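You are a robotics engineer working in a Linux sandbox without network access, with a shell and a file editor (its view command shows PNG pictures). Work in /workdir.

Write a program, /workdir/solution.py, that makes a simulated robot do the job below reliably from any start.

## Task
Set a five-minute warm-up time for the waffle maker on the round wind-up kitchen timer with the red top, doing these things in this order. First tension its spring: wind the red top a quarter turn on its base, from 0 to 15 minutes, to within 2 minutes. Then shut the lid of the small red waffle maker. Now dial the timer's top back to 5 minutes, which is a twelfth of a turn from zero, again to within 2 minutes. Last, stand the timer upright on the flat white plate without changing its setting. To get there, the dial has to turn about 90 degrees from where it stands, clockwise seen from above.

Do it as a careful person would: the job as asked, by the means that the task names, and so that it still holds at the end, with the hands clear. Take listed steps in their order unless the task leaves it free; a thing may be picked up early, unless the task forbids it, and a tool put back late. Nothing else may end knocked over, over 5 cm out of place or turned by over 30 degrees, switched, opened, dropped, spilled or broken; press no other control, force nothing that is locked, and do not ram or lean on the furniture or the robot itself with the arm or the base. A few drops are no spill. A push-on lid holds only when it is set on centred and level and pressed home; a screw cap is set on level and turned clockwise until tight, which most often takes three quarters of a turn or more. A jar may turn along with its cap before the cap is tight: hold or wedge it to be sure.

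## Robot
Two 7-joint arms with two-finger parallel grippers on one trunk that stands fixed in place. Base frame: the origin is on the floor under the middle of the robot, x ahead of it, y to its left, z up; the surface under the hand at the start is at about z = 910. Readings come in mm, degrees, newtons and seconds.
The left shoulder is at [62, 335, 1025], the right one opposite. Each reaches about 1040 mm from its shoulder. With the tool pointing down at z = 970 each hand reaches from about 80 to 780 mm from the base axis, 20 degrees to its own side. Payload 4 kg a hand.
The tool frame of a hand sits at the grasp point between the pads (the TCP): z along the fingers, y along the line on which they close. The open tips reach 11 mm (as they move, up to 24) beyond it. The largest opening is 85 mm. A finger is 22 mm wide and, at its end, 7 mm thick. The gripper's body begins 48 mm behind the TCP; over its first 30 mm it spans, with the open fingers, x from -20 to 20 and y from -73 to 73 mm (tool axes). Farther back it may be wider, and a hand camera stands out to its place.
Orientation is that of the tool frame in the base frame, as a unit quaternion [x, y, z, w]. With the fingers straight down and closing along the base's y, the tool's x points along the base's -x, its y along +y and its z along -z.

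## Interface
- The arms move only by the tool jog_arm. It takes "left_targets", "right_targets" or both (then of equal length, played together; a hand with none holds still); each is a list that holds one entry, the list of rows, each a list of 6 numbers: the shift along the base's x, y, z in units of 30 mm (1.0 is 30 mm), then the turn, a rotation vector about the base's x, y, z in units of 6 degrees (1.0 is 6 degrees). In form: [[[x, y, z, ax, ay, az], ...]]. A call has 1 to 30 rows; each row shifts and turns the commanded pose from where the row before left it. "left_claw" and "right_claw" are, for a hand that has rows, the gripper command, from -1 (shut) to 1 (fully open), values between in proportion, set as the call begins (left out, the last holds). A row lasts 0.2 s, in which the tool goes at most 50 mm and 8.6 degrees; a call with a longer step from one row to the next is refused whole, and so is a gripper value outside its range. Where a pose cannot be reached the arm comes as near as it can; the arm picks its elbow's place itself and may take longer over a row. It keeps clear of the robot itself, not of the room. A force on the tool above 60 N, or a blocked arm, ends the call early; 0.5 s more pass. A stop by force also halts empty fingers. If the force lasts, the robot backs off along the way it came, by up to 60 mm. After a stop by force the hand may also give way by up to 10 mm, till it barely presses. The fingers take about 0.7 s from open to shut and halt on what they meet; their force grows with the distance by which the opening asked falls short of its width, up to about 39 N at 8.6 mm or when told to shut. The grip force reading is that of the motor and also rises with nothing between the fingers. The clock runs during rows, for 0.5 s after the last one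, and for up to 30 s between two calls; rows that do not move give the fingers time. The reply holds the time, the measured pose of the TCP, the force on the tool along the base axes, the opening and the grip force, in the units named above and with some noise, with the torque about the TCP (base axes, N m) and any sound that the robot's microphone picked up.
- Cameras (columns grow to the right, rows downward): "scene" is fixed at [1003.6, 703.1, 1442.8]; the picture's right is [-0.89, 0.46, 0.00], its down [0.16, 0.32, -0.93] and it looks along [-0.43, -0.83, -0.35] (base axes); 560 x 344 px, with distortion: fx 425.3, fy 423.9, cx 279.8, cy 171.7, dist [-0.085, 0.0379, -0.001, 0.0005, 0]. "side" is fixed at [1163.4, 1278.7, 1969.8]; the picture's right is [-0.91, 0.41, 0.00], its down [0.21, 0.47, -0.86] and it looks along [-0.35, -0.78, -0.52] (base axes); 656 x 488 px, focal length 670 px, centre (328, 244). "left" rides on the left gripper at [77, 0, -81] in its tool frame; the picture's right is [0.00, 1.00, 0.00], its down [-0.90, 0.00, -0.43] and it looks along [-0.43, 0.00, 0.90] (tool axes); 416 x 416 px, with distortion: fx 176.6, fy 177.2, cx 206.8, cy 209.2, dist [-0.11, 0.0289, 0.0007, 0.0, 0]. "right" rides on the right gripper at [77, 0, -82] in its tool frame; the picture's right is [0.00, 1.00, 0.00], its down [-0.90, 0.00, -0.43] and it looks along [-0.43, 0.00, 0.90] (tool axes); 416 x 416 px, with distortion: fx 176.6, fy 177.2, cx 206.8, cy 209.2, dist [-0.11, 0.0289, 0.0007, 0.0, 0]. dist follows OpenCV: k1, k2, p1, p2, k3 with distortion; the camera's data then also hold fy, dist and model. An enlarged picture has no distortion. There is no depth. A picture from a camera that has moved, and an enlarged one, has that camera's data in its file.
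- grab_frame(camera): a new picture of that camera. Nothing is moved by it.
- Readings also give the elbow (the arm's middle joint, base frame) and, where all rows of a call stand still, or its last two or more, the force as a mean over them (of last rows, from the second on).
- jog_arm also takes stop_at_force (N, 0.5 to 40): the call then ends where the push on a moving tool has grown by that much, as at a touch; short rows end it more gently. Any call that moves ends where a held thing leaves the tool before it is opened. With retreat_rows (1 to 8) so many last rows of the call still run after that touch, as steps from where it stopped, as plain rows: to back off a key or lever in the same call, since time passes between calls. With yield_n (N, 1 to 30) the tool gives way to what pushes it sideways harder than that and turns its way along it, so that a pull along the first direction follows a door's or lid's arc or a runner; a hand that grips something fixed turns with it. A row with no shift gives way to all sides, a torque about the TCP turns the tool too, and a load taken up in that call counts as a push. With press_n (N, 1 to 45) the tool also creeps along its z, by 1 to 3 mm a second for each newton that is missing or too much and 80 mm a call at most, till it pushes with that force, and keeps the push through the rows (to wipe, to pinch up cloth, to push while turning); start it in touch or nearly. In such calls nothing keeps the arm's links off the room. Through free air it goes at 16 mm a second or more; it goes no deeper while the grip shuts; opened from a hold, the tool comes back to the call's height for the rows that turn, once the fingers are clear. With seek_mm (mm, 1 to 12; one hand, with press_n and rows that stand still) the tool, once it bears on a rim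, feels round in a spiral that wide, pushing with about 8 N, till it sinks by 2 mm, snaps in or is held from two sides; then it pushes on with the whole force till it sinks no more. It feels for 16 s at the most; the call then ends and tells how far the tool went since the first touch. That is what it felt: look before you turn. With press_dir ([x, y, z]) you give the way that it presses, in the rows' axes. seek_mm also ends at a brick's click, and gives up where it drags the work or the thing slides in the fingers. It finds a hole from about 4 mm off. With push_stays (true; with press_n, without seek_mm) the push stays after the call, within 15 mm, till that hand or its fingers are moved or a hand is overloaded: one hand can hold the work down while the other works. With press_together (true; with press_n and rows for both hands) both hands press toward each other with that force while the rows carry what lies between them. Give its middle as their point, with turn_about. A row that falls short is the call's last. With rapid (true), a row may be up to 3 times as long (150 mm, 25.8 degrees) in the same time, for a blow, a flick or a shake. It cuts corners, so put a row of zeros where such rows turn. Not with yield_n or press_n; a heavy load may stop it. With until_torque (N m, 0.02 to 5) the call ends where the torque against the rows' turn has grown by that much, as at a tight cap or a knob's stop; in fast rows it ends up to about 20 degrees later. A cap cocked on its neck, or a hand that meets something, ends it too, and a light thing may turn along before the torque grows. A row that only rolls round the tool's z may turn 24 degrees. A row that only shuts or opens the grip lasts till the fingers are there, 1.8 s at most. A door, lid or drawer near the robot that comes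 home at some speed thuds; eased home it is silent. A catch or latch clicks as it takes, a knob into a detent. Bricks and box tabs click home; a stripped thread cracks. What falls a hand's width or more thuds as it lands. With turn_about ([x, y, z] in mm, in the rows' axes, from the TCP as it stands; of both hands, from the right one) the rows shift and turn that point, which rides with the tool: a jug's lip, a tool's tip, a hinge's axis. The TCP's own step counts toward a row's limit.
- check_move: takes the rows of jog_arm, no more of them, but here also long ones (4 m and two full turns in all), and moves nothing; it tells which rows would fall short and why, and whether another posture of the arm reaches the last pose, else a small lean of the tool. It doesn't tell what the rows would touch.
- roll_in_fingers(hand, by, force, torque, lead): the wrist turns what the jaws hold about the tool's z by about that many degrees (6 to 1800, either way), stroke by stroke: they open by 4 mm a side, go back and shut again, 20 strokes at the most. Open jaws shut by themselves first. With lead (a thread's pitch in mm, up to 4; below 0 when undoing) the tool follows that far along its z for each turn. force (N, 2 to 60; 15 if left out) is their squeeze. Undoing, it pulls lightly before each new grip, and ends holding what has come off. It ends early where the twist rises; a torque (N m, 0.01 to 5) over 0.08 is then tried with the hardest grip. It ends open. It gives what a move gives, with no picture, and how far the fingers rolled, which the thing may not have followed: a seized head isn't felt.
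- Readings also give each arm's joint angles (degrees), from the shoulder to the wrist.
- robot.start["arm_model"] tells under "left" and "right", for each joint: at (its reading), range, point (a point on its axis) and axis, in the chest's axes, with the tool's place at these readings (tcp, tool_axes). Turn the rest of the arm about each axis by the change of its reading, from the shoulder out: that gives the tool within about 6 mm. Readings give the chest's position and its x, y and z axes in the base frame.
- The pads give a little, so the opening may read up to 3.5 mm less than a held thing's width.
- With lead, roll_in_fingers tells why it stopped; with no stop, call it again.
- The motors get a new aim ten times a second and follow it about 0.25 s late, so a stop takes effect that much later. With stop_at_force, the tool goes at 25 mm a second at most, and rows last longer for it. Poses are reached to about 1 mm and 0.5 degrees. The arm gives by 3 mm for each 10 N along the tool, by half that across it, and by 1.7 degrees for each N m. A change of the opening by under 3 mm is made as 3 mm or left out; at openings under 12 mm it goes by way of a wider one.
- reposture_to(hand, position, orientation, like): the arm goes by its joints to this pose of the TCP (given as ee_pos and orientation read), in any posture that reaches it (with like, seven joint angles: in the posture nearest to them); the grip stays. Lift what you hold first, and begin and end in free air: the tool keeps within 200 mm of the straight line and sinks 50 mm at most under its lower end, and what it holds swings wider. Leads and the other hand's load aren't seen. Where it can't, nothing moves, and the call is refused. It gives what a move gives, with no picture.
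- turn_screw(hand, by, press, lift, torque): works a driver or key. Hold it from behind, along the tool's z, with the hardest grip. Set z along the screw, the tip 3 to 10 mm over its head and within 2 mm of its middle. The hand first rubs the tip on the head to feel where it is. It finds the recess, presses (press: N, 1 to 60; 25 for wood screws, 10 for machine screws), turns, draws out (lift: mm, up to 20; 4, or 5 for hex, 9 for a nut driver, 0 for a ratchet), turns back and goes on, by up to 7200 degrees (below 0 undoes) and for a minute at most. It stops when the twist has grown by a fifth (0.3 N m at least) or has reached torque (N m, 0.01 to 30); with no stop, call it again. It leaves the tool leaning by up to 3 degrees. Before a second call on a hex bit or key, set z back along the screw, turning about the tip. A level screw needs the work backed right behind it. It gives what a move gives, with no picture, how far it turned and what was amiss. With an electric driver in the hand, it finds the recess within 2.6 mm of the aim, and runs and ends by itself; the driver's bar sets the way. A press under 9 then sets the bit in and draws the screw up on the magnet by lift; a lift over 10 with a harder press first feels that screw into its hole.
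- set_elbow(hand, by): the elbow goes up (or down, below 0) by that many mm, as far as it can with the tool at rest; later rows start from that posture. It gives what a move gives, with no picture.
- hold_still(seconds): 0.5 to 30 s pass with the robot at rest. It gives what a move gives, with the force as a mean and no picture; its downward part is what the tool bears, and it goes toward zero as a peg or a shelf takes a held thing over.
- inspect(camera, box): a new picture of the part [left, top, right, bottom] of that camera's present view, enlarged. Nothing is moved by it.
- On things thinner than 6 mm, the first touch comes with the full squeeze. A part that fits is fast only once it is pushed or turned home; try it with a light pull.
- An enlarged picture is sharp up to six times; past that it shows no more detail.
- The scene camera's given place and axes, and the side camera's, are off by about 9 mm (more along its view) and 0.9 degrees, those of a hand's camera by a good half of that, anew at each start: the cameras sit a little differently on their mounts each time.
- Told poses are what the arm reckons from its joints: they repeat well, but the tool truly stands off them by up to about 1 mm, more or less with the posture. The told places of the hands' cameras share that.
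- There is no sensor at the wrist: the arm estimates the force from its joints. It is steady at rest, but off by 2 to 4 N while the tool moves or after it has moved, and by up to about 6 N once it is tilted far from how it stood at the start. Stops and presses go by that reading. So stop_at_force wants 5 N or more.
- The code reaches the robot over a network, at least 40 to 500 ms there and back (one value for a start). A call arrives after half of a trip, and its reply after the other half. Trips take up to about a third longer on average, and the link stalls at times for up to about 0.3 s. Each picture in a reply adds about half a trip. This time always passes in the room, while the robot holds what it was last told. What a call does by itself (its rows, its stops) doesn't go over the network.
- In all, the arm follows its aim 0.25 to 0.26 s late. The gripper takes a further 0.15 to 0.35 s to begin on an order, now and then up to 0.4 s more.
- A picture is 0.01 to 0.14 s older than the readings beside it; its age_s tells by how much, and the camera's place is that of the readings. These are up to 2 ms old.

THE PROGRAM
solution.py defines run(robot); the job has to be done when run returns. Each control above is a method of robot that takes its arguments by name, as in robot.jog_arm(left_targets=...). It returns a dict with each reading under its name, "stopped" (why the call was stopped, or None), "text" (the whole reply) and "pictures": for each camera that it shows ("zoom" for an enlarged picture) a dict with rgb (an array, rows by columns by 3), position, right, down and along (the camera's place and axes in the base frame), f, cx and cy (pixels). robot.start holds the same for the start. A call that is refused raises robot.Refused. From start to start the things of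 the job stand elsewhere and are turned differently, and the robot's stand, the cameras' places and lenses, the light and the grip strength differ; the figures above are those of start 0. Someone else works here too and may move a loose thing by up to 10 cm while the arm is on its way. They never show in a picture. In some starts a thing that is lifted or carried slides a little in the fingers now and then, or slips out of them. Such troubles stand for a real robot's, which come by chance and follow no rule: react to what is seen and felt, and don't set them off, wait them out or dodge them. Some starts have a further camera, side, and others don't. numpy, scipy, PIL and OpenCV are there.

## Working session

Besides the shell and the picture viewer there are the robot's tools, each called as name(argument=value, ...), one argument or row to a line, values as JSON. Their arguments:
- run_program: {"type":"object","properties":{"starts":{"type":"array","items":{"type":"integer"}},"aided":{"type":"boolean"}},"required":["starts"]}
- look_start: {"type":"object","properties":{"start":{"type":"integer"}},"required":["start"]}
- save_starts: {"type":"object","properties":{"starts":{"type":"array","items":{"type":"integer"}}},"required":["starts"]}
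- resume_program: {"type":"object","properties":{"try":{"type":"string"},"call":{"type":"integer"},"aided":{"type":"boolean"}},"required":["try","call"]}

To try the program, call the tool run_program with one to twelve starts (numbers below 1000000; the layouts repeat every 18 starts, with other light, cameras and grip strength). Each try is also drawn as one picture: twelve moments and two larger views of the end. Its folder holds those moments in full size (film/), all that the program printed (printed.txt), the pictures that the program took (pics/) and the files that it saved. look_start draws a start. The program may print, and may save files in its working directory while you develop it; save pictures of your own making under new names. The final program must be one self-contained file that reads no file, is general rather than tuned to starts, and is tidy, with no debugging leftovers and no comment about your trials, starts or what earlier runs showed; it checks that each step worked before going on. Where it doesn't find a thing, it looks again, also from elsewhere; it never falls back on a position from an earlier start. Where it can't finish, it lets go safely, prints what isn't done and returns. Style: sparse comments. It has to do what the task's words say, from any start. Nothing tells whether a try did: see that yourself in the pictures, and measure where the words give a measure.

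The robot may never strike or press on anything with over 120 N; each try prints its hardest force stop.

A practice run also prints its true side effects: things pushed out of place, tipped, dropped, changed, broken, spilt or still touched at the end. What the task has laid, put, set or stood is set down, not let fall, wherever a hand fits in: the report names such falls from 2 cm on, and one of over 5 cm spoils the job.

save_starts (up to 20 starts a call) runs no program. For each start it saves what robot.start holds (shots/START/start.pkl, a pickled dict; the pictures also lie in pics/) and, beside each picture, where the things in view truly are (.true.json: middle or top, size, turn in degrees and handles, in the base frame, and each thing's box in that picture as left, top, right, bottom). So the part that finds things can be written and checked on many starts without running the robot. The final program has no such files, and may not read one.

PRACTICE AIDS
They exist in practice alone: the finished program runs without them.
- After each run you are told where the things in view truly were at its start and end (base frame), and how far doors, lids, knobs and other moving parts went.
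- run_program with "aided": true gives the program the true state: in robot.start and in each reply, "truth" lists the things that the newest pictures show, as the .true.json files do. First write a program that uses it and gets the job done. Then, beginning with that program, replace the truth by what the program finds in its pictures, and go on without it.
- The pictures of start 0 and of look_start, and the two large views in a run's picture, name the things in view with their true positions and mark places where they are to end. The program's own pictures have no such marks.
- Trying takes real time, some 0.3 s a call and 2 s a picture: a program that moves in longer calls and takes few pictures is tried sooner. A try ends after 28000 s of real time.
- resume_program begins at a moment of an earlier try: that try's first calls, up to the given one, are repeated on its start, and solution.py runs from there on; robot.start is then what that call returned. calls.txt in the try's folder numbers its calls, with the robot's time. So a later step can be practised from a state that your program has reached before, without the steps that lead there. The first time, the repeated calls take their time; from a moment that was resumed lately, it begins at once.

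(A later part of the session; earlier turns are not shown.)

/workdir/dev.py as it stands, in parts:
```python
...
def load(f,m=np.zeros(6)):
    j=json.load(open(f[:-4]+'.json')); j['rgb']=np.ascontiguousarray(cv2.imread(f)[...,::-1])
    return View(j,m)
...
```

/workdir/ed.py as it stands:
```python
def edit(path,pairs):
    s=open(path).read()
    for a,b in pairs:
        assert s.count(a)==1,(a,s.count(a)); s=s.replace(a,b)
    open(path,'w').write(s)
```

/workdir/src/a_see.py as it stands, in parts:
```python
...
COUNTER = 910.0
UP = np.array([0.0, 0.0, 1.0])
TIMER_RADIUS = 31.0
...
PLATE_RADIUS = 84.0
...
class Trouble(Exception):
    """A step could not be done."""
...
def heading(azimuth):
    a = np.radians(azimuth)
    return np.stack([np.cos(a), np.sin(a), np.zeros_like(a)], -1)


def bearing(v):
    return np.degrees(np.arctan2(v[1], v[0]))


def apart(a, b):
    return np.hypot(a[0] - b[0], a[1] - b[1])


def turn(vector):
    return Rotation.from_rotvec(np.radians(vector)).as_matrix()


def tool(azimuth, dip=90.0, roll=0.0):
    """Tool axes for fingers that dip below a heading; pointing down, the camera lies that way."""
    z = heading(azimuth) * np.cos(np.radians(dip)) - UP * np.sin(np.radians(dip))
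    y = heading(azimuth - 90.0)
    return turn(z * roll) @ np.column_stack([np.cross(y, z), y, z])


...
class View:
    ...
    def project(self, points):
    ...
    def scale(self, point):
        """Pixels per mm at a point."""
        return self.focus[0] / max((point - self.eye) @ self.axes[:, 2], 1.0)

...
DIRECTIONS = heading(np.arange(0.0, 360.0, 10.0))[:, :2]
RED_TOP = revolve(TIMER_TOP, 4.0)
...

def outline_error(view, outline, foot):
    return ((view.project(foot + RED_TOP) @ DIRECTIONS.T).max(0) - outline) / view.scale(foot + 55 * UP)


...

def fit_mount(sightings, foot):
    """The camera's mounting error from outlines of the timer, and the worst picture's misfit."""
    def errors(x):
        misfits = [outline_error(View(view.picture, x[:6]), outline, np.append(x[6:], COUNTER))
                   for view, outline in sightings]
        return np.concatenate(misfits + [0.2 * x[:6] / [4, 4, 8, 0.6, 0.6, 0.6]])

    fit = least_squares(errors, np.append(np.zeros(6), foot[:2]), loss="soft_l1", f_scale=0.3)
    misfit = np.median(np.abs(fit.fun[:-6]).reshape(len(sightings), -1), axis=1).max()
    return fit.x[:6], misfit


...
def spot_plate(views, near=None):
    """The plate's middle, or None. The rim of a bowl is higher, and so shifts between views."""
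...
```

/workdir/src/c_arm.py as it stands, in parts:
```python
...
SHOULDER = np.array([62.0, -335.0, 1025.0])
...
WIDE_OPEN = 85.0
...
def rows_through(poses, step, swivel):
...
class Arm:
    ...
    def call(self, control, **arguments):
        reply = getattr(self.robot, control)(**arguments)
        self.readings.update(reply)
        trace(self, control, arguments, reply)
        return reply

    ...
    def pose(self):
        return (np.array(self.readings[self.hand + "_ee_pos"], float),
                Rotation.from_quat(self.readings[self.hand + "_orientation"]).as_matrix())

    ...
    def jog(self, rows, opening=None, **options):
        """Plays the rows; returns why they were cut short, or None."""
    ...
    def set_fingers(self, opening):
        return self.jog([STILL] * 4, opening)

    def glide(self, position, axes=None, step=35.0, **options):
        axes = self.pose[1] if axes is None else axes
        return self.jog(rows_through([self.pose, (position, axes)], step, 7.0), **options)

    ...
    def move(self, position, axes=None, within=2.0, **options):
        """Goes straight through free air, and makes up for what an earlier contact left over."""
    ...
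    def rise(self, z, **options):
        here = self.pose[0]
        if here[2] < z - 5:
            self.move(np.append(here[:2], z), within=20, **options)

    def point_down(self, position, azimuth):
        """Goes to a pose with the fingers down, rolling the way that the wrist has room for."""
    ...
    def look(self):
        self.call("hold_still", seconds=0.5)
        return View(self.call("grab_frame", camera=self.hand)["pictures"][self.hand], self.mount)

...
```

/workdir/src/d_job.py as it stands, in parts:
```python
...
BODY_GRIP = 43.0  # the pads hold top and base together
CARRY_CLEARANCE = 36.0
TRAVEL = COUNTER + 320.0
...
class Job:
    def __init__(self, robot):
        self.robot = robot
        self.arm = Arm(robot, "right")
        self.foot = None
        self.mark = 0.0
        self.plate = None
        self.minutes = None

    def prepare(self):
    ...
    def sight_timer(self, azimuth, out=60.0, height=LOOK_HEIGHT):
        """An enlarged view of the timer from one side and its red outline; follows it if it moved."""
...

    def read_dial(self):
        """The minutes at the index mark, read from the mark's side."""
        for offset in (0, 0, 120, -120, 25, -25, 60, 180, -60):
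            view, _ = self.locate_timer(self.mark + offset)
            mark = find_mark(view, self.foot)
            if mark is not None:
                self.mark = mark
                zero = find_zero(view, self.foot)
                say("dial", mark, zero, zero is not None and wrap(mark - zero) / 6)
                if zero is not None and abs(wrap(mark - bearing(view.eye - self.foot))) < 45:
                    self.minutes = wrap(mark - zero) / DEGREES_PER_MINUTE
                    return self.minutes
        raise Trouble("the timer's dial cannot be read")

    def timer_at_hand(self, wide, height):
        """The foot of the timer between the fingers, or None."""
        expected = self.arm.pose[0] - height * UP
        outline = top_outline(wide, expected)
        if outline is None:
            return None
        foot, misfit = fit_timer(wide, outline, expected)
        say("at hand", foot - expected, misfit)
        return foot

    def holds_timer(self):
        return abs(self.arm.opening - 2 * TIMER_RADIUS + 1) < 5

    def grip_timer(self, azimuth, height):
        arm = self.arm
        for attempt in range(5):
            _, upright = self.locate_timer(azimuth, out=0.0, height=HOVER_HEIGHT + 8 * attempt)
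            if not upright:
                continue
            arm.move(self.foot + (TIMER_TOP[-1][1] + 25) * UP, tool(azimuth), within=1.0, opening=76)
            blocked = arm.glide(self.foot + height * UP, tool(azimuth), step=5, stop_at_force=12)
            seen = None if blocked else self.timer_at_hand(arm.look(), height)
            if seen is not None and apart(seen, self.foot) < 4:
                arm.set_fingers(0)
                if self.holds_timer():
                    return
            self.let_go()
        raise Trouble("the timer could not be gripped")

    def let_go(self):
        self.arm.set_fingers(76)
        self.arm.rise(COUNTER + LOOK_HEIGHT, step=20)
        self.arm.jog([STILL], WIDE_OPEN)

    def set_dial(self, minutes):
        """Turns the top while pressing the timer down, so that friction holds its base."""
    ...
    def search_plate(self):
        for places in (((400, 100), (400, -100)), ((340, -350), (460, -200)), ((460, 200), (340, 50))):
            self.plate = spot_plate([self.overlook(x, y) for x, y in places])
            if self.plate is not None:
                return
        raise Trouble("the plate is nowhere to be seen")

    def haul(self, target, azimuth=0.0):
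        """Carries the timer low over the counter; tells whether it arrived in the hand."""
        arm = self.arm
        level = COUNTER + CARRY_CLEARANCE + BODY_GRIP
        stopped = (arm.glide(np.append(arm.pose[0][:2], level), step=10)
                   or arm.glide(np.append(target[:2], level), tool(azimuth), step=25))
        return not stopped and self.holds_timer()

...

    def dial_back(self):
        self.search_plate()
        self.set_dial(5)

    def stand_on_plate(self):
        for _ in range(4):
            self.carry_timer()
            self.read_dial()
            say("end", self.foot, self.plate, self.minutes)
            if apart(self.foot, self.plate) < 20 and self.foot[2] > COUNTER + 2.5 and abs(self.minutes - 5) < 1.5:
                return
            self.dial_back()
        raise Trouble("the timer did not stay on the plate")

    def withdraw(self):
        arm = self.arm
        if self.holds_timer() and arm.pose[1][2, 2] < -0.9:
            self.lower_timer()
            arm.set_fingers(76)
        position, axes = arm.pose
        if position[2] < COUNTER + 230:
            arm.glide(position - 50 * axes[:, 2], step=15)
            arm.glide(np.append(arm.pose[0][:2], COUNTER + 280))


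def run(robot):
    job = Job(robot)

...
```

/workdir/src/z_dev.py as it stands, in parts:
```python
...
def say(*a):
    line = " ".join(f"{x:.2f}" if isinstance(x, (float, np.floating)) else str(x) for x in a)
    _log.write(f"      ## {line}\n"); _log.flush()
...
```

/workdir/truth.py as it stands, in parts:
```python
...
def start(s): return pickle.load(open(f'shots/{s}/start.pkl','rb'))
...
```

```bash
cd /workdir && ls runs/012_start117/pics | tail -30; grep -E "at hand" runs/012_start125/trace.txt runs/012_start118/trace.txt; cat src/x_lid2.py; cat dev.py; cat mont.py
```

```text
170_right.json
170_right.png
173_right.json
173_right.png
174_zoom.json
174_zoom.png
178_right.json
178_right.png
179_zoom.json
179_zoom.png
183_right.json
183_right.png
193_right.json
193_right.png
194_zoom.json
194_zoom.png
198_right.json
198_right.png
199_zoom.json
199_zoom.png
205_right.json
205_right.png
211_right.json
211_right.png
215_right.json
215_right.png
222_right.json
222_right.png
223_zoom.json
223_zoom.png
runs/012_start125/trace.txt:      ## at hand [ 0.18  0.82 -0.28] 0.16
runs/012_start125/trace.txt:      ## at hand [-0.58  0.08 -0.02] 0.19
runs/012_start125/trace.txt:      ## at hand [-0.65 -0.28 -1.73] 0.19
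runs/012_start125/trace.txt:      ## at hand [ 1.34 -0.49 -4.39] 0.49
runs/012_start125/trace.txt:      ## at hand [ 1.3  -0.29 -4.24] 0.54
runs/012_start118/trace.txt:      ## at hand [-0.52  0.06 -1.28] 0.19
runs/012_start118/trace.txt:      ## at hand [ 0.05 -0.32 -0.52] 0.26
runs/012_start118/trace.txt:      ## at hand [ 0.18 -0.11 -0.55] 0.22
runs/012_start118/trace.txt:      ## at hand [2.69 1.72 3.03] 0.55
runs/012_start118/trace.txt:      ## at hand [2.28 1.74 2.78] 0.63

def run(robot):
    arm = Arm(robot, "right"); state = np.array([933.65, -49.21, 984.4, 26.85, 114.5])
    poses = [lid_pose(state, a) for a in np.linspace(8, -1, 24)]
    rows = rows_through(poses, 30.0, 7.0); out = []
    for r in rows:
        rep = arm.call("jog_arm", right_targets=[[r]])
        L = [t for t in rep["truth"] if t["name"] == "waffle maker lid"][0]
        out.append(f"{L['now']}{'!' if 'thud' in rep['text'] else ''}")
    print(*out, L["pivot"])
import json,pickle,glob,time,sys
import numpy as np, cv2
def say(*a): pass
exec(open('/workdir/src/a_see.py').read()); exec(open('/workdir/src/b_waffle.py').read())
np.set_printoptions(precision=2,suppress=True,linewidth=200)
def load(f,m=np.zeros(6)):
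    j=json.load(open(f[:-4]+'.json')); j['rgb']=np.ascontiguousarray(cv2.imread(f)[...,::-1])
    return View(j,m)
def run_mount(d):
    l=[l for l in open(d+'/trace.txt') if '## mount' in l][-1]
    return np.array(l.split('[')[1].split(']')[0].split(),float)
import sys,cv2,numpy as np
def mont(files,out,cols=3,h=500):
    ims=[]
    for f in files:
        im=cv2.imread(f) if isinstance(f,str) else f
        s=h/im.shape[0]; im=cv2.resize(im,None,fx=s,fy=s,interpolation=cv2.INTER_CUBIC if s>1 else cv2.INTER_AREA)
        if isinstance(f,str): cv2.putText(im,'/'.join(f.split('/')[-3::2]),(3,14),0,0.45,(0,255,255),1)
        ims.append(im)
    rows=[np.hstack(ims[i:i+cols]) for i in range(0,len(ims),cols)]
    W=max(r.shape[1] for r in rows)
    cv2.imwrite(out,np.vstack([np.pad(r,((0,0),(0,W-r.shape[1]),(0,0))) for r in rows]))
if __name__=='__main__': mont(sys.argv[3:],'/tmp/m.png',int(sys.argv[1]),int(sys.argv[2]))
```

View /workdir/runs/012_start117/film.png

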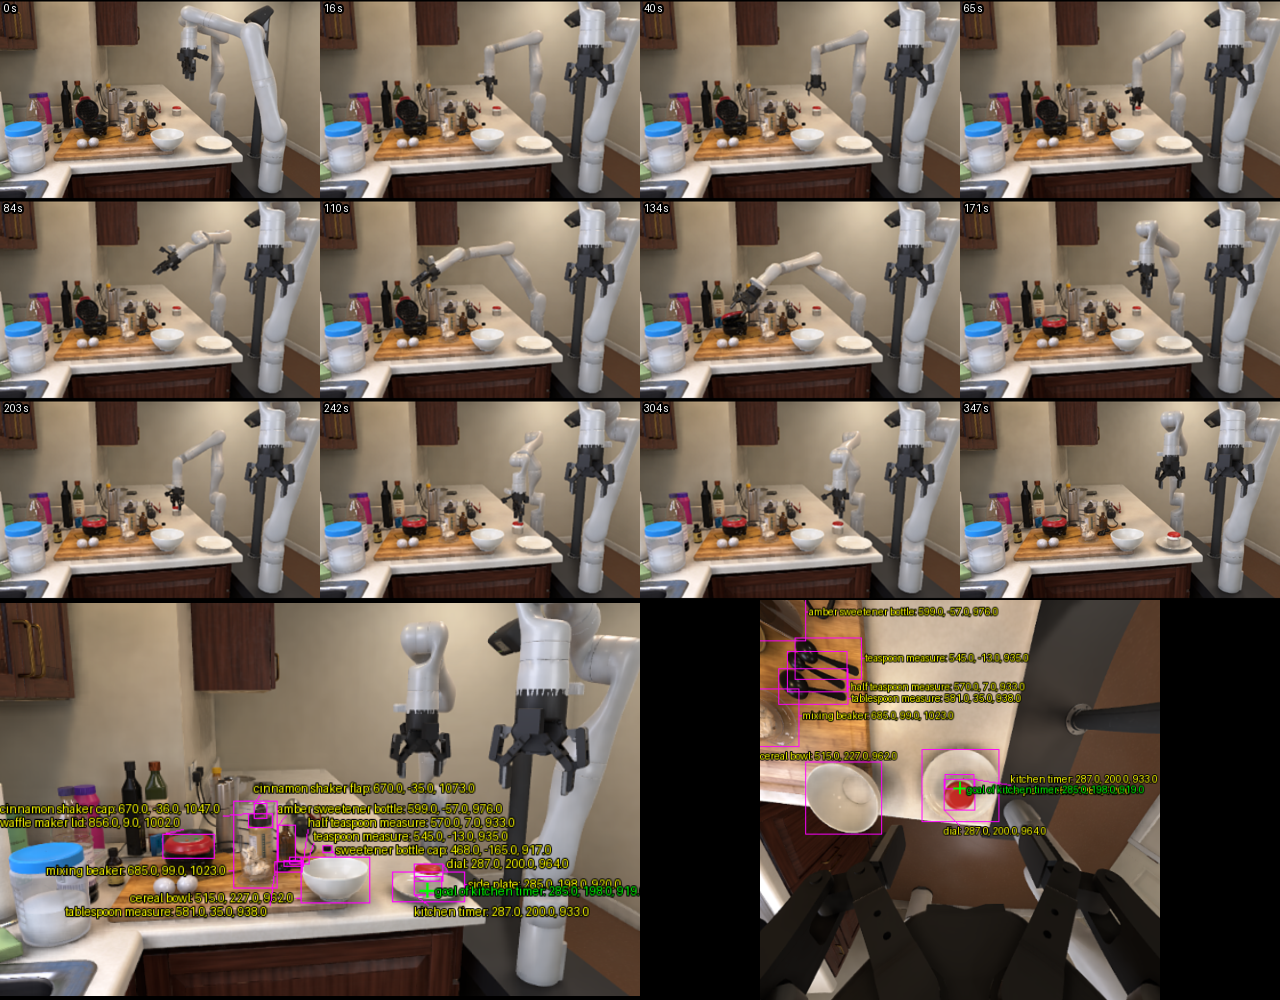

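```bash
cd /workdir && cat > src/x_rim.py <<'EOF'

def thing(r, name):
    return [t for t in r["truth"] if t["name"] == name]

def run(robot):
    job = Job(robot); arm = job.arm
    Arm(robot, "left").move(np.array([250.0, 540.0, TRAVEL]), tool(220.0), within=30)
    foot = np.append(thing(robot.start, "kitchen timer")[0]["centre"][:2], COUNTER)
    plate = np.append(thing(robot.start, "side plate")[0]["centre"][:2], COUNTER)
    key = int(round(foot[0]))
    d = OFFSETS.get(key, 90)
    arm.point_down(foot + 105 * UP, 0.0)
    r = arm.call("grab_frame", camera="right")
    foot = np.append(thing(r, "kitchen timer")[0]["centre"][:2], COUNTER)
    arm.move(foot + 90 * UP, tool(0.0), opening=76)
    arm.glide(foot + BODY_GRIP * UP, step=10)
    arm.set_fingers(0)
    u = (foot - plate) / apart(foot, plate)
    arm.glide(plate + 122 * u + (BODY_GRIP + 0.5) * UP, step=20)
    level = (CARRY_CLEARANCE + BODY_GRIP) * UP
    side = np.cross(UP, u)
    poses = [arm.pose, (plate + 122 * u + level, tool(0.0)), (plate + d * u + level, tool(0.0))]
    rows = rows_through(poses, 25.0, 7.0)
    wig = [list(np.append(s * side * 6 / 30, [0, 0, 0])) for s in (1, -1, -1, 1)]
    stopped = arm.jog(rows + wig * 20)
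    print("d", d, "stopped", stopped, arm.pose[0], arm.opening, arm.readings["right_wrist_force"])
    def show(tag):
        r = arm.call("grab_frame", camera="right")
        for t in thing(r, "kitchen timer") + thing(r, "dial") + thing(r, "side plate"):
            print(tag, {k: v for k, v in t.items() if k not in ("box", "size", "handles")})
    show("after slip")
    arm.call("grab_frame", camera="scene")
    job.let_go()
    show("let go")
    arm.call("grab_frame", camera="scene")
    arm.call("hold_still", seconds=3)
    show("later")
EOF
cat > mkx.sh <<'EOF'
#!/bin/bash
# usage: mkx.sh override.py "extra python line"
cd /workdir; cat src/a_see.py src/b_waffle.py src/c_arm.py src/d_job.py src/z_dev.py $1 > solution.py; echo "$2" >> solution.py; python -m py_compile solution.py
EOF
chmod +x mkx.sh; ./mkx.sh src/x_rim.py "OFFSETS = {425: 95, 424: 95, 438: 75, 341: 55}"; grep -o "'kitchen timer'[^}]*" runs/011_start111/trace.txt | head -1; head -3 runs/011_start111/trace.txt | cut -c1-200
```

```text
3.4 jog 13 {} p[249.6, 540.8, 1229.3] F[-2.7, -1.9, -1.4] w85.1 q[30, -10, 63, 76, 10, 108, 176]  
4.6 grab_frame dial:0.0[424.0, -306.0, 949.0] waffle :114.0[932.0, 2.0, 985.0] kitchen:[424.0, -306.0, 927.0]-94.0 side pl:[349.0, 19.0, 920.0]28.0
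7.3 jog 8 {} p[391.6, -258.9, 1044.4] F[0.0, -2.2, 1.4] w85.1 q[25, 5, 14, 102, -1, 74, 110]  
```

run_program(
  starts=[111,115,117],
  aided=true,
)

```text
start 111: the program ran to its end; ended at 47 s after 19 calls; force stops 0; side effects: none; picture: runs/013_start111/film.png
truly, at the start (base frame, mm): dial middle [424.0, -306.0, 958.0], turned to 0.0 degrees (shut 0.0, open 355.0); waffle maker lid middle [951.0, -35.0, 1036.0], turned to 114.0 degrees (shut 0.0, open 114.0); kitchen timer middle [424.0, -306.0, 927.0], turned -94.0 degrees; side plate middle [349.0, 19.0, 920.0], turned 28.0 degrees; sweetener bottle cap middle [518.0, -115.0, 917.0], turned -90.0 degrees; cereal bowl middle [565.0, 277.0, 962.0], turned -90.0 degrees; blender button middle [575.0, -332.0, 969.0], slid to -0.0 (shut 0.0, open 3.0); teaspoon measure middle [595.0, 37.0, 935.0], turned 166.0 degrees; half teaspoon measure middle [620.0, 57.0, 933.0], turned 160.0 degrees; cinnamon shaker flap middle [720.0, 15.0, 1073.0], turned to 88.0 degrees (shut 0.0, open 110.0); amber sweetener bottle middle [649.0, -7.0, 976.0], turned -90.0 degrees; tablespoon measure middle [631.0, 85.0, 938.0], turned 173.0 degrees; stick blender middle [575.0, -441.0, 940.0], turned -90.0 degrees; cinnamon shaker cap middle [721.0, 14.0, 1047.0], turned -124.0 degrees; mixing beaker middle [735.0, 149.0, 1023.0], turned 84.0 degrees; cinnamon shaker middle [721.0, 14.0, 990.0], turned -124.0 degrees
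truly, at the end (base frame, mm): dial middle [374.0, -97.0, 965.0], turned to 1.0 degrees (shut 0.0, open 355.0); waffle maker lid middle [951.0, -35.0, 1036.0], turned to 114.0 degrees (shut 0.0, open 114.0); kitchen timer middle [372.0, -82.0, 939.0], turned -105.0 degrees; side plate middle [349.0, 19.0, 920.0], turned 28.0 degrees; sweetener bottle cap middle [518.0, -115.0, 917.0], turned -90.0 degrees; teaspoon measure middle [595.0, 37.0, 935.0], turned 166.0 degrees; amber sweetener bottle middle [649.0, -7.0, 976.0], turned -90.0 degrees; half teaspoon measure middle [620.0, 57.0, 933.0], turned 160.0 degrees; cutlery drawer middle [446.0, 65.0, 758.0], slid to 0.0 (shut 0.0, open 360.0); tablespoon measure middle [631.0, 85.0, 938.0], turned 173.0 degrees; blender button middle [575.0, -332.0, 969.0], slid to -0.0 (shut 0.0, open 3.0); berry cup middle [703.0, -155.0, 938.0], turned -90.0 degrees; cinnamon shaker flap middle [720.0, 15.0, 1073.0], turned to 88.0 degrees (shut 0.0, open 110.0); cinnamon shaker cap middle [721.0, 14.0, 1047.0], turned -124.0 degrees; cinnamon shaker middle [721.0, 14.0, 990.0], turned -124.0 degrees; stick blender middle [575.0, -441.0, 940.0], turned -90.0 degrees
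truly, parts that move: dial turns from 0 (shut) to 355 (open) degrees: 0 at the start, 0 to 1.4 on the way, 1 at the end; waffle maker lid turns from 0 (shut) to 114 (open) degrees: 114 at the start, 114 to 114 on the way, 114 at the end; blender button slides from 0 (shut) to 3 (open) mm: -0 at the start, -0 to -0 on the way, -0 at the end; cinnamon shaker flap turns from 0 (shut) to 110 (open) degrees: 88 at the start, 88 to 88 on the way, 88 at the end; left gadget drawer slides from 0 (shut) to 360 (open) mm: 0 at the start, 0 to 0 on the way, 0 at the end; salt mill button slides from 0 (shut) to 3 (open) mm: -0 at the start, -0 to -0 on the way, -0 at the end; cutlery drawer slides from 0 (shut) to 360 (open) mm: 0 at the start, 0 to 0 on the way, 0 at the end
d 95 stopped None [370.8 -73.7 987.8] 61.6 [-0.7, -2.8, 1.3]
after slip {'name': 'kitchen timer', 'centre': [371.0, -73.0, 963.0], 'yaw': -94.0, 'tilt': 1, 'foot_top_z': [945.0, 981.0]}
after slip {'name': 'dial', 'centre': [371.0, -74.0, 993.0], 'moves': 'turns', 'axis': [-0.01, 0.01, -1.0], 'pivot': [371.0, -74.0, 985.0], 'now': 0.1, 'shut_open': [0.0, 355.0]}
after slip {'name': 'side plate', 'centre': [349.0, 19.0, 920.0], 'yaw': 28.0, 'tilt': 0, 'foot_top_z': [910.0, 930.0]}
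let go {'name': 'kitchen timer', 'centre': [372.0, -82.0, 939.0], 'yaw': -105.0, 'tilt': 29, 'foot_top_z': [904.0, 973.0]}
let go {'name': 'dial', 'centre': [374.0, -97.0, 965.0], 'moves': 'turns', 'axis': [-0.07, 0.48, -0.88], 'pivot': [374.0, -93.0, 958.0], 'now': 1.1, 'shut_open': [0.0, 355.0]}
let go {'name': 'side plate', 'centre': [349.0, 19.0, 920.0], 'yaw': 28.0, 'tilt': 0, 'foot_top_z': [910.0, 930.0]}
later {'name': 'kitchen timer', 'centre': [372.0, -82.0, 939.0], 'yaw': -105.0, 'tilt': 29, 'foot_top_z': [904.0, 973.0]}
later {'name': 'dial', 'centre': [374.0, -97.0, 965.0], 'moves': 'turns', 'axis': [-0.07, 0.48, -0.88], 'pivot': [374.0, -93.0, 958.0], 'now': 1.0, 'shut_open': [0.0, 355.0]}
later {'name': 'side plate', 'centre': [349.0, 19.0, 920.0], 'yaw': 28.0, 'tilt': 0, 'foot_top_z': [910.0, 930.0]}

start 115: the program ran to its end; ended at 44 s after 19 calls; force stops 0; side effects: none; picture: runs/013_start115/film.png
truly, at the start (base frame, mm): dial middle [438.0, -252.0, 958.0], turned to 0.0 degrees (shut 0.0, open 355.0); waffle maker lid middle [901.0, -85.0, 1036.0], turned to 114.0 degrees (shut 0.0, open 114.0); kitchen timer middle [438.0, -252.0, 927.0], turned -133.0 degrees; side plate middle [325.0, 97.0, 920.0], turned 12.0 degrees; cereal bowl middle [515.0, 227.0, 962.0], turned -90.0 degrees; cinnamon shaker flap middle [670.0, -35.0, 1073.0], turned to 88.0 degrees (shut 0.0, open 110.0); teaspoon measure middle [545.0, -13.0, 935.0], turned 166.0 degrees; half teaspoon measure middle [570.0, 7.0, 933.0], turned 160.0 degrees; cinnamon shaker cap middle [670.0, -36.0, 1047.0], turned -124.0 degrees; amber sweetener bottle middle [599.0, -57.0, 976.0], turned -90.0 degrees; sweetener bottle cap middle [468.0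, -165.0, 917.0], turned -90.0 degrees; tablespoon measure middle [581.0, 35.0, 938.0], turned 173.0 degrees; mixing beaker middle [685.0, 99.0, 1023.0], turned 84.0 degrees; cinnamon shaker middle [670.0, -36.0, 990.0], turned -124.0 degrees; blender button middle [525.0, -382.0, 969.0], slid to -0.0 (shut 0.0, open 3.0); cream cheese slice middle [699.0, 97.0, 989.0]
truly, at the end (base frame, mm): dial middle [342.0, 47.0, 971.0], turned to 0.0 degrees (shut 0.0, open 355.0); waffle maker lid middle [901.0, -85.0, 1036.0], turned to 114.0 degrees (shut 0.0, open 114.0); kitchen timer middle [346.0, 35.0, 944.0], turned -138.0 degrees; side plate middle [325.0, 97.0, 920.0], turned 11.0 degrees; teaspoon measure middle [545.0, -13.0, 935.0], turned 166.0 degrees; half teaspoon measure middle [570.0, 7.0, 933.0], turned 160.0 degrees; sweetener bottle cap middle [468.0, -165.0, 917.0], turned -90.0 degrees; tablespoon measure middle [581.0, 35.0, 938.0], turned 173.0 degrees; amber sweetener bottle middle [599.0, -57.0, 976.0], turned -90.0 degrees; cereal bowl middle [515.0, 227.0, 962.0], turned -90.0 degrees; cutlery drawer middle [396.0, 15.0, 758.0], slid to 0.0 (shut 0.0, open 360.0); cinnamon shaker flap middle [670.0, -35.0, 1073.0], turned to 88.0 degrees (shut 0.0, open 110.0); cinnamon shaker cap middle [670.0, -36.0, 1047.0], turned -124.0 degrees; cinnamon shaker middle [670.0, -36.0, 990.0], turned -124.0 degrees; mixing beaker middle [685.0, 99.0, 1023.0], turned 84.0 degrees; cream cheese lump middle [684.0, 95.0, 958.0]
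truly, parts that move: dial turns from 0 (shut) to 355 (open) degrees: 0 at the start, 0 to 0.5 on the way, 0 at the end; waffle maker lid turns from 0 (shut) to 114 (open) degrees: 114 at the start, 114 to 114 on the way, 114 at the end; cinnamon shaker flap turns from 0 (shut) to 110 (open) degrees: 88 at the start, 88 to 88 on the way, 88 at the end; blender button slides from 0 (shut) to 3 (open) mm: -0 at the start, -0 to -0 on the way, -0 at the end; cutlery drawer slides from 0 (shut) to 360 (open) mm: 0 at the start, 0 to 0 on the way, 0 at the end
d 75 stopped None [348.6  25.3 988.3] 61.2 [0.7, 1.4, -0.9]
after slip {'name': 'kitchen timer', 'centre': [349.0, 25.0, 953.0], 'yaw': -135.0, 'tilt': 0, 'foot_top_z': [936.0, 971.0]}
after slip {'name': 'dial', 'centre': [349.0, 25.0, 984.0], 'moves': 'turns', 'axis': [-0.01, 0.0, -1.0], 'pivot': [349.0, 25.0, 976.0], 'now': 0.2, 'shut_open': [0.0, 355.0]}
after slip {'name': 'side plate', 'centre': [325.0, 97.0, 920.0], 'yaw': 12.0, 'tilt': 0, 'foot_top_z': [910.0, 930.0]}
let go {'name': 'kitchen timer', 'centre': [346.0, 35.0, 944.0], 'yaw': -138.0, 'tilt': 25, 'foot_top_z': [910.0, 977.0]}
let go {'name': 'dial', 'centre': [342.0, 47.0, 971.0], 'moves': 'turns', 'axis': [0.13, -0.41, -0.9], 'pivot': [343.0, 44.0, 964.0], 'now': 0.0, 'shut_open': [0.0, 355.0]}
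let go {'name': 'side plate', 'centre': [325.0, 97.0, 920.0], 'yaw': 11.0, 'tilt': 0, 'foot_top_z': [910.0, 930.0]}
later {'name': 'kitchen timer', 'centre': [346.0, 35.0, 944.0], 'yaw': -138.0, 'tilt': 25, 'foot_top_z': [910.0, 977.0]}
later {'name': 'dial', 'centre': [342.0, 47.0, 971.0], 'moves': 'turns', 'axis': [0.13, -0.41, -0.9], 'pivot': [343.0, 44.0, 964.0], 'now': 0.0, 'shut_open': [0.0, 355.0]}
later {'name': 'side plate', 'centre': [325.0, 97.0, 920.0], 'yaw': 11.0, 'tilt': 0, 'foot_top_z': [910.0, 930.0]}

start 117: the program ran to its end; ended at 37 s after 17 calls; force stops 0; side effects: none; picture: runs/013_start117/film.png
truly, at the start (base frame, mm): dial middle [341.0, -377.0, 958.0], turned to 0.0 degrees (shut 0.0, open 355.0); waffle maker lid middle [901.0, -85.0, 1036.0], turned to 114.0 degrees (shut 0.0, open 114.0); kitchen timer middle [341.0, -377.0, 927.0], turned -11.0 degrees; side plate middle [285.0, 198.0, 920.0], turned -89.0 degrees; sweetener bottle cap middle [468.0, -165.0, 917.0], turned -90.0 degrees; cinnamon shaker flap middle [670.0, -35.0, 1073.0], turned to 88.0 degrees (shut 0.0, open 110.0); cereal bowl middle [515.0, 227.0, 962.0], turned -90.0 degrees; teaspoon measure middle [545.0, -13.0, 935.0], turned 166.0 degrees; cinnamon shaker cap middle [670.0, -36.0, 1047.0], turned -124.0 degrees; half teaspoon measure middle [570.0, 7.0, 933.0], turned 160.0 degrees; amber sweetener bottle middle [599.0, -57.0, 976.0], turned -90.0 degrees; tablespoon measure middle [581.0, 35.0, 938.0], turned 173.0 degrees; blender button middle [525.0, -382.0, 969.0], slid to -0.0 (shut 0.0, open 3.0); mixing beaker middle [685.0, 99.0, 1023.0], turned 84.0 degrees; cinnamon shaker middle [670.0, -36.0, 990.0], turned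 -124.0 degrees; cream cheese slice middle [699.0, 97.0, 989.0]
truly, at the end (base frame, mm): dial middle [294.0, 122.0, 958.0], turned to 1.0 degrees (shut 0.0, open 355.0); waffle maker lid middle [901.0, -85.0, 1036.0], turned to 114.0 degrees (shut 0.0, open 114.0); kitchen timer middle [294.0, 122.0, 927.0], turned -7.0 degrees; side plate middle [282.0, 237.0, 920.0], turned -90.0 degrees; cereal bowl middle [515.0, 227.0, 962.0], turned -90.0 degrees; teaspoon measure middle [545.0, -13.0, 935.0], turned 166.0 degrees; cutlery drawer middle [396.0, 15.0, 758.0], slid to 0.0 (shut 0.0, open 360.0); half teaspoon measure middle [570.0, 7.0, 933.0], turned 160.0 degrees; tablespoon measure middle [581.0, 35.0, 938.0], turned 173.0 degrees; sweetener bottle cap middle [468.0, -165.0, 917.0], turned -90.0 degrees; amber sweetener bottle middle [599.0, -57.0, 976.0], turned -90.0 degrees; mixing beaker middle [685.0, 99.0, 1023.0], turned 84.0 degrees; cream cheese lump middle [684.0, 95.0, 958.0]; cinnamon shaker flap middle [670.0, -35.0, 1073.0], turned to 88.0 degrees (shut 0.0, open 110.0); cinnamon shaker cap middle [670.0, -36.0, 1047.0], turned -124.0 degrees; cinnamon shaker middle [670.0, -36.0, 990.0], turned -124.0 degrees
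truly, parts that move: dial turns from 0 (shut) to 355 (open) degrees: 0 at the start, 0 to 1.8 on the way, 1 at the end; waffle maker lid turns from 0 (shut) to 114 (open) degrees: 114 at the start, 114 to 114 on the way, 114 at the end; cinnamon shaker flap turns from 0 (shut) to 110 (open) degrees: 88 at the start, 88 to 88 on the way, 88 at the end; blender button slides from 0 (shut) to 3 (open) mm: -0 at the start, -0 to -0 on the way, -0 at the end; salt mill button slides from 0 (shut) to 3 (open) mm: -0 at the start, -0 to -0 on the way, -0 at the end; cutlery drawer slides from 0 (shut) to 360 (open) mm: 0 at the start, 0 to 0 on the way, 0 at the end
d 55 stopped stopped in row 4 (right hand): the held thing left the tool; the commanded pose is now the measured one [294.1 110.7 995.4] 24.0 [0.1, 0.1, -0.9]
after slip {'name': 'kitchen timer', 'centre': [294.0, 120.0, 927.0], 'yaw': -7.0, 'tilt': 0, 'foot_top_z': [910.0, 944.0]}
after slip {'name': 'dial', 'centre': [294.0, 120.0, 958.0], 'moves': 'turns', 'axis': [0.0, 0.0, -1.0], 'pivot': [294.0, 120.0, 949.0], 'now': 0.5, 'shut_open': [0.0, 355.0]}
after slip {'name': 'side plate', 'centre': [282.0, 235.0, 920.0], 'yaw': -90.0, 'tilt': 0, 'foot_top_z': [910.0, 930.0]}
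let go {'name': 'kitchen timer', 'centre': [294.0, 122.0, 927.0], 'yaw': -7.0, 'tilt': 0, 'foot_top_z': [910.0, 944.0]}
let go {'name': 'dial', 'centre': [294.0, 122.0, 958.0], 'moves': 'turns', 'axis': [0.0, 0.0, -1.0], 'pivot': [294.0, 122.0, 949.0], 'now': 1.1, 'shut_open': [0.0, 355.0]}
let go {'name': 'side plate', 'centre': [282.0, 237.0, 920.0], 'yaw': -90.0, 'tilt': 0, 'foot_top_z': [910.0, 930.0]}
later {'name': 'kitchen timer', 'centre': [294.0, 122.0, 927.0], 'yaw': -7.0, 'tilt': 0, 'foot_top_z': [910.0, 944.0]}
later {'name': 'dial', 'centre': [294.0, 122.0, 958.0], 'moves': 'turns', 'axis': [0.0, 0.0, -1.0], 'pivot': [294.0, 122.0, 949.0], 'now': 1.0, 'shut_open': [0.0, 355.0]}
later {'name': 'side plate', 'centre': [282.0, 237.0, 920.0], 'yaw': -90.0, 'tilt': 0, 'foot_top_z': [910.0, 930.0]}
```

```bash
cd /workdir && cp -r src src_v1 && python - <<'EOF'
from ed import edit
edit('src/a_see.py',[
('''def outline_error(view, outline, foot):
    return ((view.project(foot + RED_TOP) @ DIRECTIONS.T).max(0) - outline) / view.scale(foot + 55 * UP)
''','''def outline_error(view, outline, foot, top=RED_TOP):
    return ((view.project(foot + top) @ DIRECTIONS.T).max(0) - outline) / view.scale(foot + 55 * UP)
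'''),
('''def fit_mount(sightings, foot):''','''def fit_lean(sightings, foot):
    """The middle of the timer's foot, its lean as a rotation vector, and the misfit."""
    def errors(x):
        top = RED_TOP @ turn([x[3], x[4], 0.0]).T
        return np.concatenate([outline_error(view, outline, x[:3], top) for view, outline in sightings])

    guesses = [np.append(foot + 55 * (UP - turn(lean) @ UP), lean[:2]) for lean in 25 * heading(np.arange(0, 360, 90))]
    fit = min((least_squares(errors, x, loss="soft_l1", f_scale=0.3) for x in guesses), key=lambda fit: fit.cost)
    return fit.x[:3], np.append(fit.x[3:], 0.0), np.percentile(np.abs(fit.fun), 75)


def fit_mount(sightings, foot):'''),
])
edit('src/d_job.py',[
('''        self.foot = None
        self.mark = 0.0
''','''        self.foot = None
        self.hold = BODY_GRIP  # the TCP's height over the foot of the held timer
        self.mark = 0.0
'''),
('''    def read_dial(self):''','''    def survey_timer(self):
        """The timer's lean, seen from two sides."""
        for azimuths in ((-40, 100), (130, 10), (-20, -110), (60, -60)):
            sightings = [self.sight_timer(azimuth, out=0.0, height=180.0) for azimuth in azimuths]
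            foot, lean, misfit = fit_lean(sightings, self.foot)
            say("survey", foot, lean, misfit)
            if misfit < 0.8:
                self.foot = foot
                return lean
        raise Trouble("it is not clear how the timer stands")

    def read_dial(self):'''),
('''    def timer_at_hand(self, wide, height):
        """The foot of the timer between the fingers, or None."""
        expected = self.arm.pose[0] - height * UP
''','''    def timer_at_hand(self, wide):
        """The foot of the timer between the fingers, or None."""
        expected = self.arm.pose[0] - self.hold * UP
'''),
('''        arm = self.arm
        for attempt in range(5):
            _, upright''','''        arm, self.hold = self.arm, height
        for attempt in range(5):
            _, upright'''),
('self.timer_at_hand(arm.look(), height)','self.timer_at_hand(arm.look())'),
('''    def let_go(self):
        self.arm.set_fingers(76)
        self.arm.rise(''','''    def grip_leaning_timer(self, lean):
        """Takes the timer along its axis, lifts it off the rim and turns it upright."""
        arm, self.hold = self.arm, BODY_GRIP
        axis, reach = turn(lean) @ UP, bearing(self.foot - SHOULDER)
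        azimuth = reach + (bearing(axis) - reach + 90) % 180 - 90
        axes = turn(lean) @ tool(azimuth)
        arm.point_down(self.foot + 160 * axis, azimuth)
        arm.move(self.foot + 90 * axis, axes, within=1.0, opening=WIDE_OPEN)
        if not arm.glide(self.foot + self.hold * axis, axes, step=5, stop_at_force=12):
            arm.set_fingers(0)
        if self.holds_timer():
            arm.glide(np.append(arm.pose[0][:2], COUNTER + CARRY_CLEARANCE + self.hold + 5), step=10)
            arm.glide(arm.pose[0], tool(azimuth))

    def let_go(self):
        self.arm.set_fingers(max(76, self.arm.opening))
        self.arm.rise('''),
])
s=open('src/d_job.py').read()
a=s.index('    def haul(self'); b=s.index('    def dial_back(self)')
s=s[:a]+'''    def haul(self, target, azimuth=0.0, step=12.0):
        """Carries the timer just higher than the plate's rim; tells whether it arrived in the hand."""
        arm = self.arm
        level = COUNTER + CARRY_CLEARANCE + self.hold
        return (self.holds_timer()
                and not arm.glide(np.append(arm.pose[0][:2], level), step=10)
                and not arm.glide(np.append(target[:2], level), tool(azimuth), step=step)
                and self.holds_timer())

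    def lower_timer(self):
        arm = self.arm
        for clearance, step in ((17, 4.0), (-8, 1.2)):
            if arm.glide(np.append(arm.pose[0][:2], COUNTER + self.hold + clearance), step=step, stop_at_force=8):
                return

    def check_hold(self):
        """Takes a picture and notes how far the timer has slid down in the fingers."""
        wide = self.arm.look()
        foot = self.timer_at_hand(wide)
        if foot is not None:
            self.hold = np.clip(self.arm.pose[0][2] - foot[2], BODY_GRIP, BODY_GRIP + 25)
        return wide

    def over_plate(self):
        """Looks for the plate past the held timer; tells whether the timer is over its middle."""
        seen = spot_plate([self.check_hold()], near=self.plate)
        if seen is None:
            return False
        self.plate = seen
        return apart(seen, self.arm.pose[0]) < 11

    def deliver_timer(self):
        """Sets the held timer down on the plate, or else back where it stood; tells which."""
        distance, clear = apart(self.foot, self.plate), PLATE_RADIUS + TIMER_RADIUS + 15
        if distance > clear and self.haul(self.plate + (self.foot - self.plate) * clear / distance, step=25):
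            self.check_hold()
        for azimuth in (0.0, 0.0, 30.0, -30.0, 0.0):
            if not self.haul(self.plate, azimuth):
                return False
            if self.over_plate():
                self.lower_timer()
                if self.over_plate():
                    return self.holds_timer()
        if self.haul(self.foot):
            self.lower_timer()
        return False

'''+s[b:]
a=s.index('    def stand_on_plate(self)'); b=s.index('    def withdraw(self)')
s=s[:a]+'''    def stand_on_plate(self):
        lean = None
        for _ in range(6):
            if lean is None:
                self.grip_timer(0.0, BODY_GRIP)
            else:
                self.grip_leaning_timer(lean)
            delivered = self.deliver_timer()
            self.let_go()
            self.foot = np.append(self.arm.pose[0][:2], COUNTER)
            lean = self.survey_timer()
            if np.linalg.norm(lean) > 7:
                self.search_plate()
                continue
            lean = None
            on_plate = apart(self.foot, self.plate) < 22 and self.foot[2] > COUNTER + 2.5
            say("end", self.foot, self.plate, delivered)
            if delivered and on_plate and abs(self.read_dial() - 5) < 1.5:
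                return
            self.dial_back()
        raise Trouble("the timer did not stay on the plate")

'''+s[b:]
open('src/d_job.py','w').write(s)
EOF
cat > src/x_rim2.py <<'EOF'

def run(robot):
    job = Job(robot); arm = job.arm
    job.prepare(); job.set_dial(5); job.search_plate()
    real = job.deliver_timer
    rng = np.random.default_rng(int(abs(job.foot[0] * 7 + job.foot[1])))
    todo = list(DROPS)
    def faulty():
        if not todo:
            return real()
        d = rng.uniform(*todo.pop(0))
        u = heading(bearing(job.foot - job.plate) + rng.uniform(-20, 20))
        job.haul(job.plate + d * u, step=20)
        say("DROP", d)
        return False
    job.deliver_timer = faulty
    try:
        job.stand_on_plate(); print("done", job.minutes)
    except Trouble as why:
        print("trouble", why)
    job.withdraw()
EOF
sed -i "s/{t.get('yaw', '')}\"/{t.get('yaw', '')} {t.get('tilt', '') or ''}\"/" src/z_dev.py
./mkx.sh src/x_rim2.py "DROPS = [(86, 112), (55, 82), (25, 55)]"; python - <<'EOF'
import pickle,glob
s=pickle.load(open(glob.glob('/workdir/shots/*/start.pkl')[0],'rb'))
print([j['range'] for j in s['arm_model']['right']['joints']] if 'joints' in s['arm_model']['right'] else s['arm_model']['right'])
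EOF
```

```text
{'at': [42.03, -1.36, 14.41, 75.2, 0.4, 106.13, 152.49], 'range': [[-175.0, 175.0], [-126.0, 126.0], [-175.0, 175.0], [2.0, 145.0], [-175.0, 175.0], [-117.0, 117.0], [-175.0, 175.0]], 'point': [[60.0, -330.0, -128.4], [63.6, -334.0, 0.0], [64.2, -342.1, 210.3], [57.5, -339.8, 420.7], [232.1, -241.6, 478.6], [322.3, -194.4, 508.0], [322.2, -194.4, 340.5]], 'axis': [[0.0, 0.0, 1.0], [-0.6695, 0.7428, 0.0], [0.0176, 0.0159, -0.9997], [-0.4637, 0.886, 0.0059], [-0.8519, -0.444, -0.2776], [-0.462, 0.8869, -0.0008], [-0.0001, 0.0008, 1.0]], 'slides': [False, False, False, False, False, False, False], 'tcp': [322.2, -194.5, 198.5], 'tool_axes': [[-1.0, -0.0002, -0.0001], [-0.0002, 1.0, -0.0008], [0.0001, -0.0008, -1.0]]}
```

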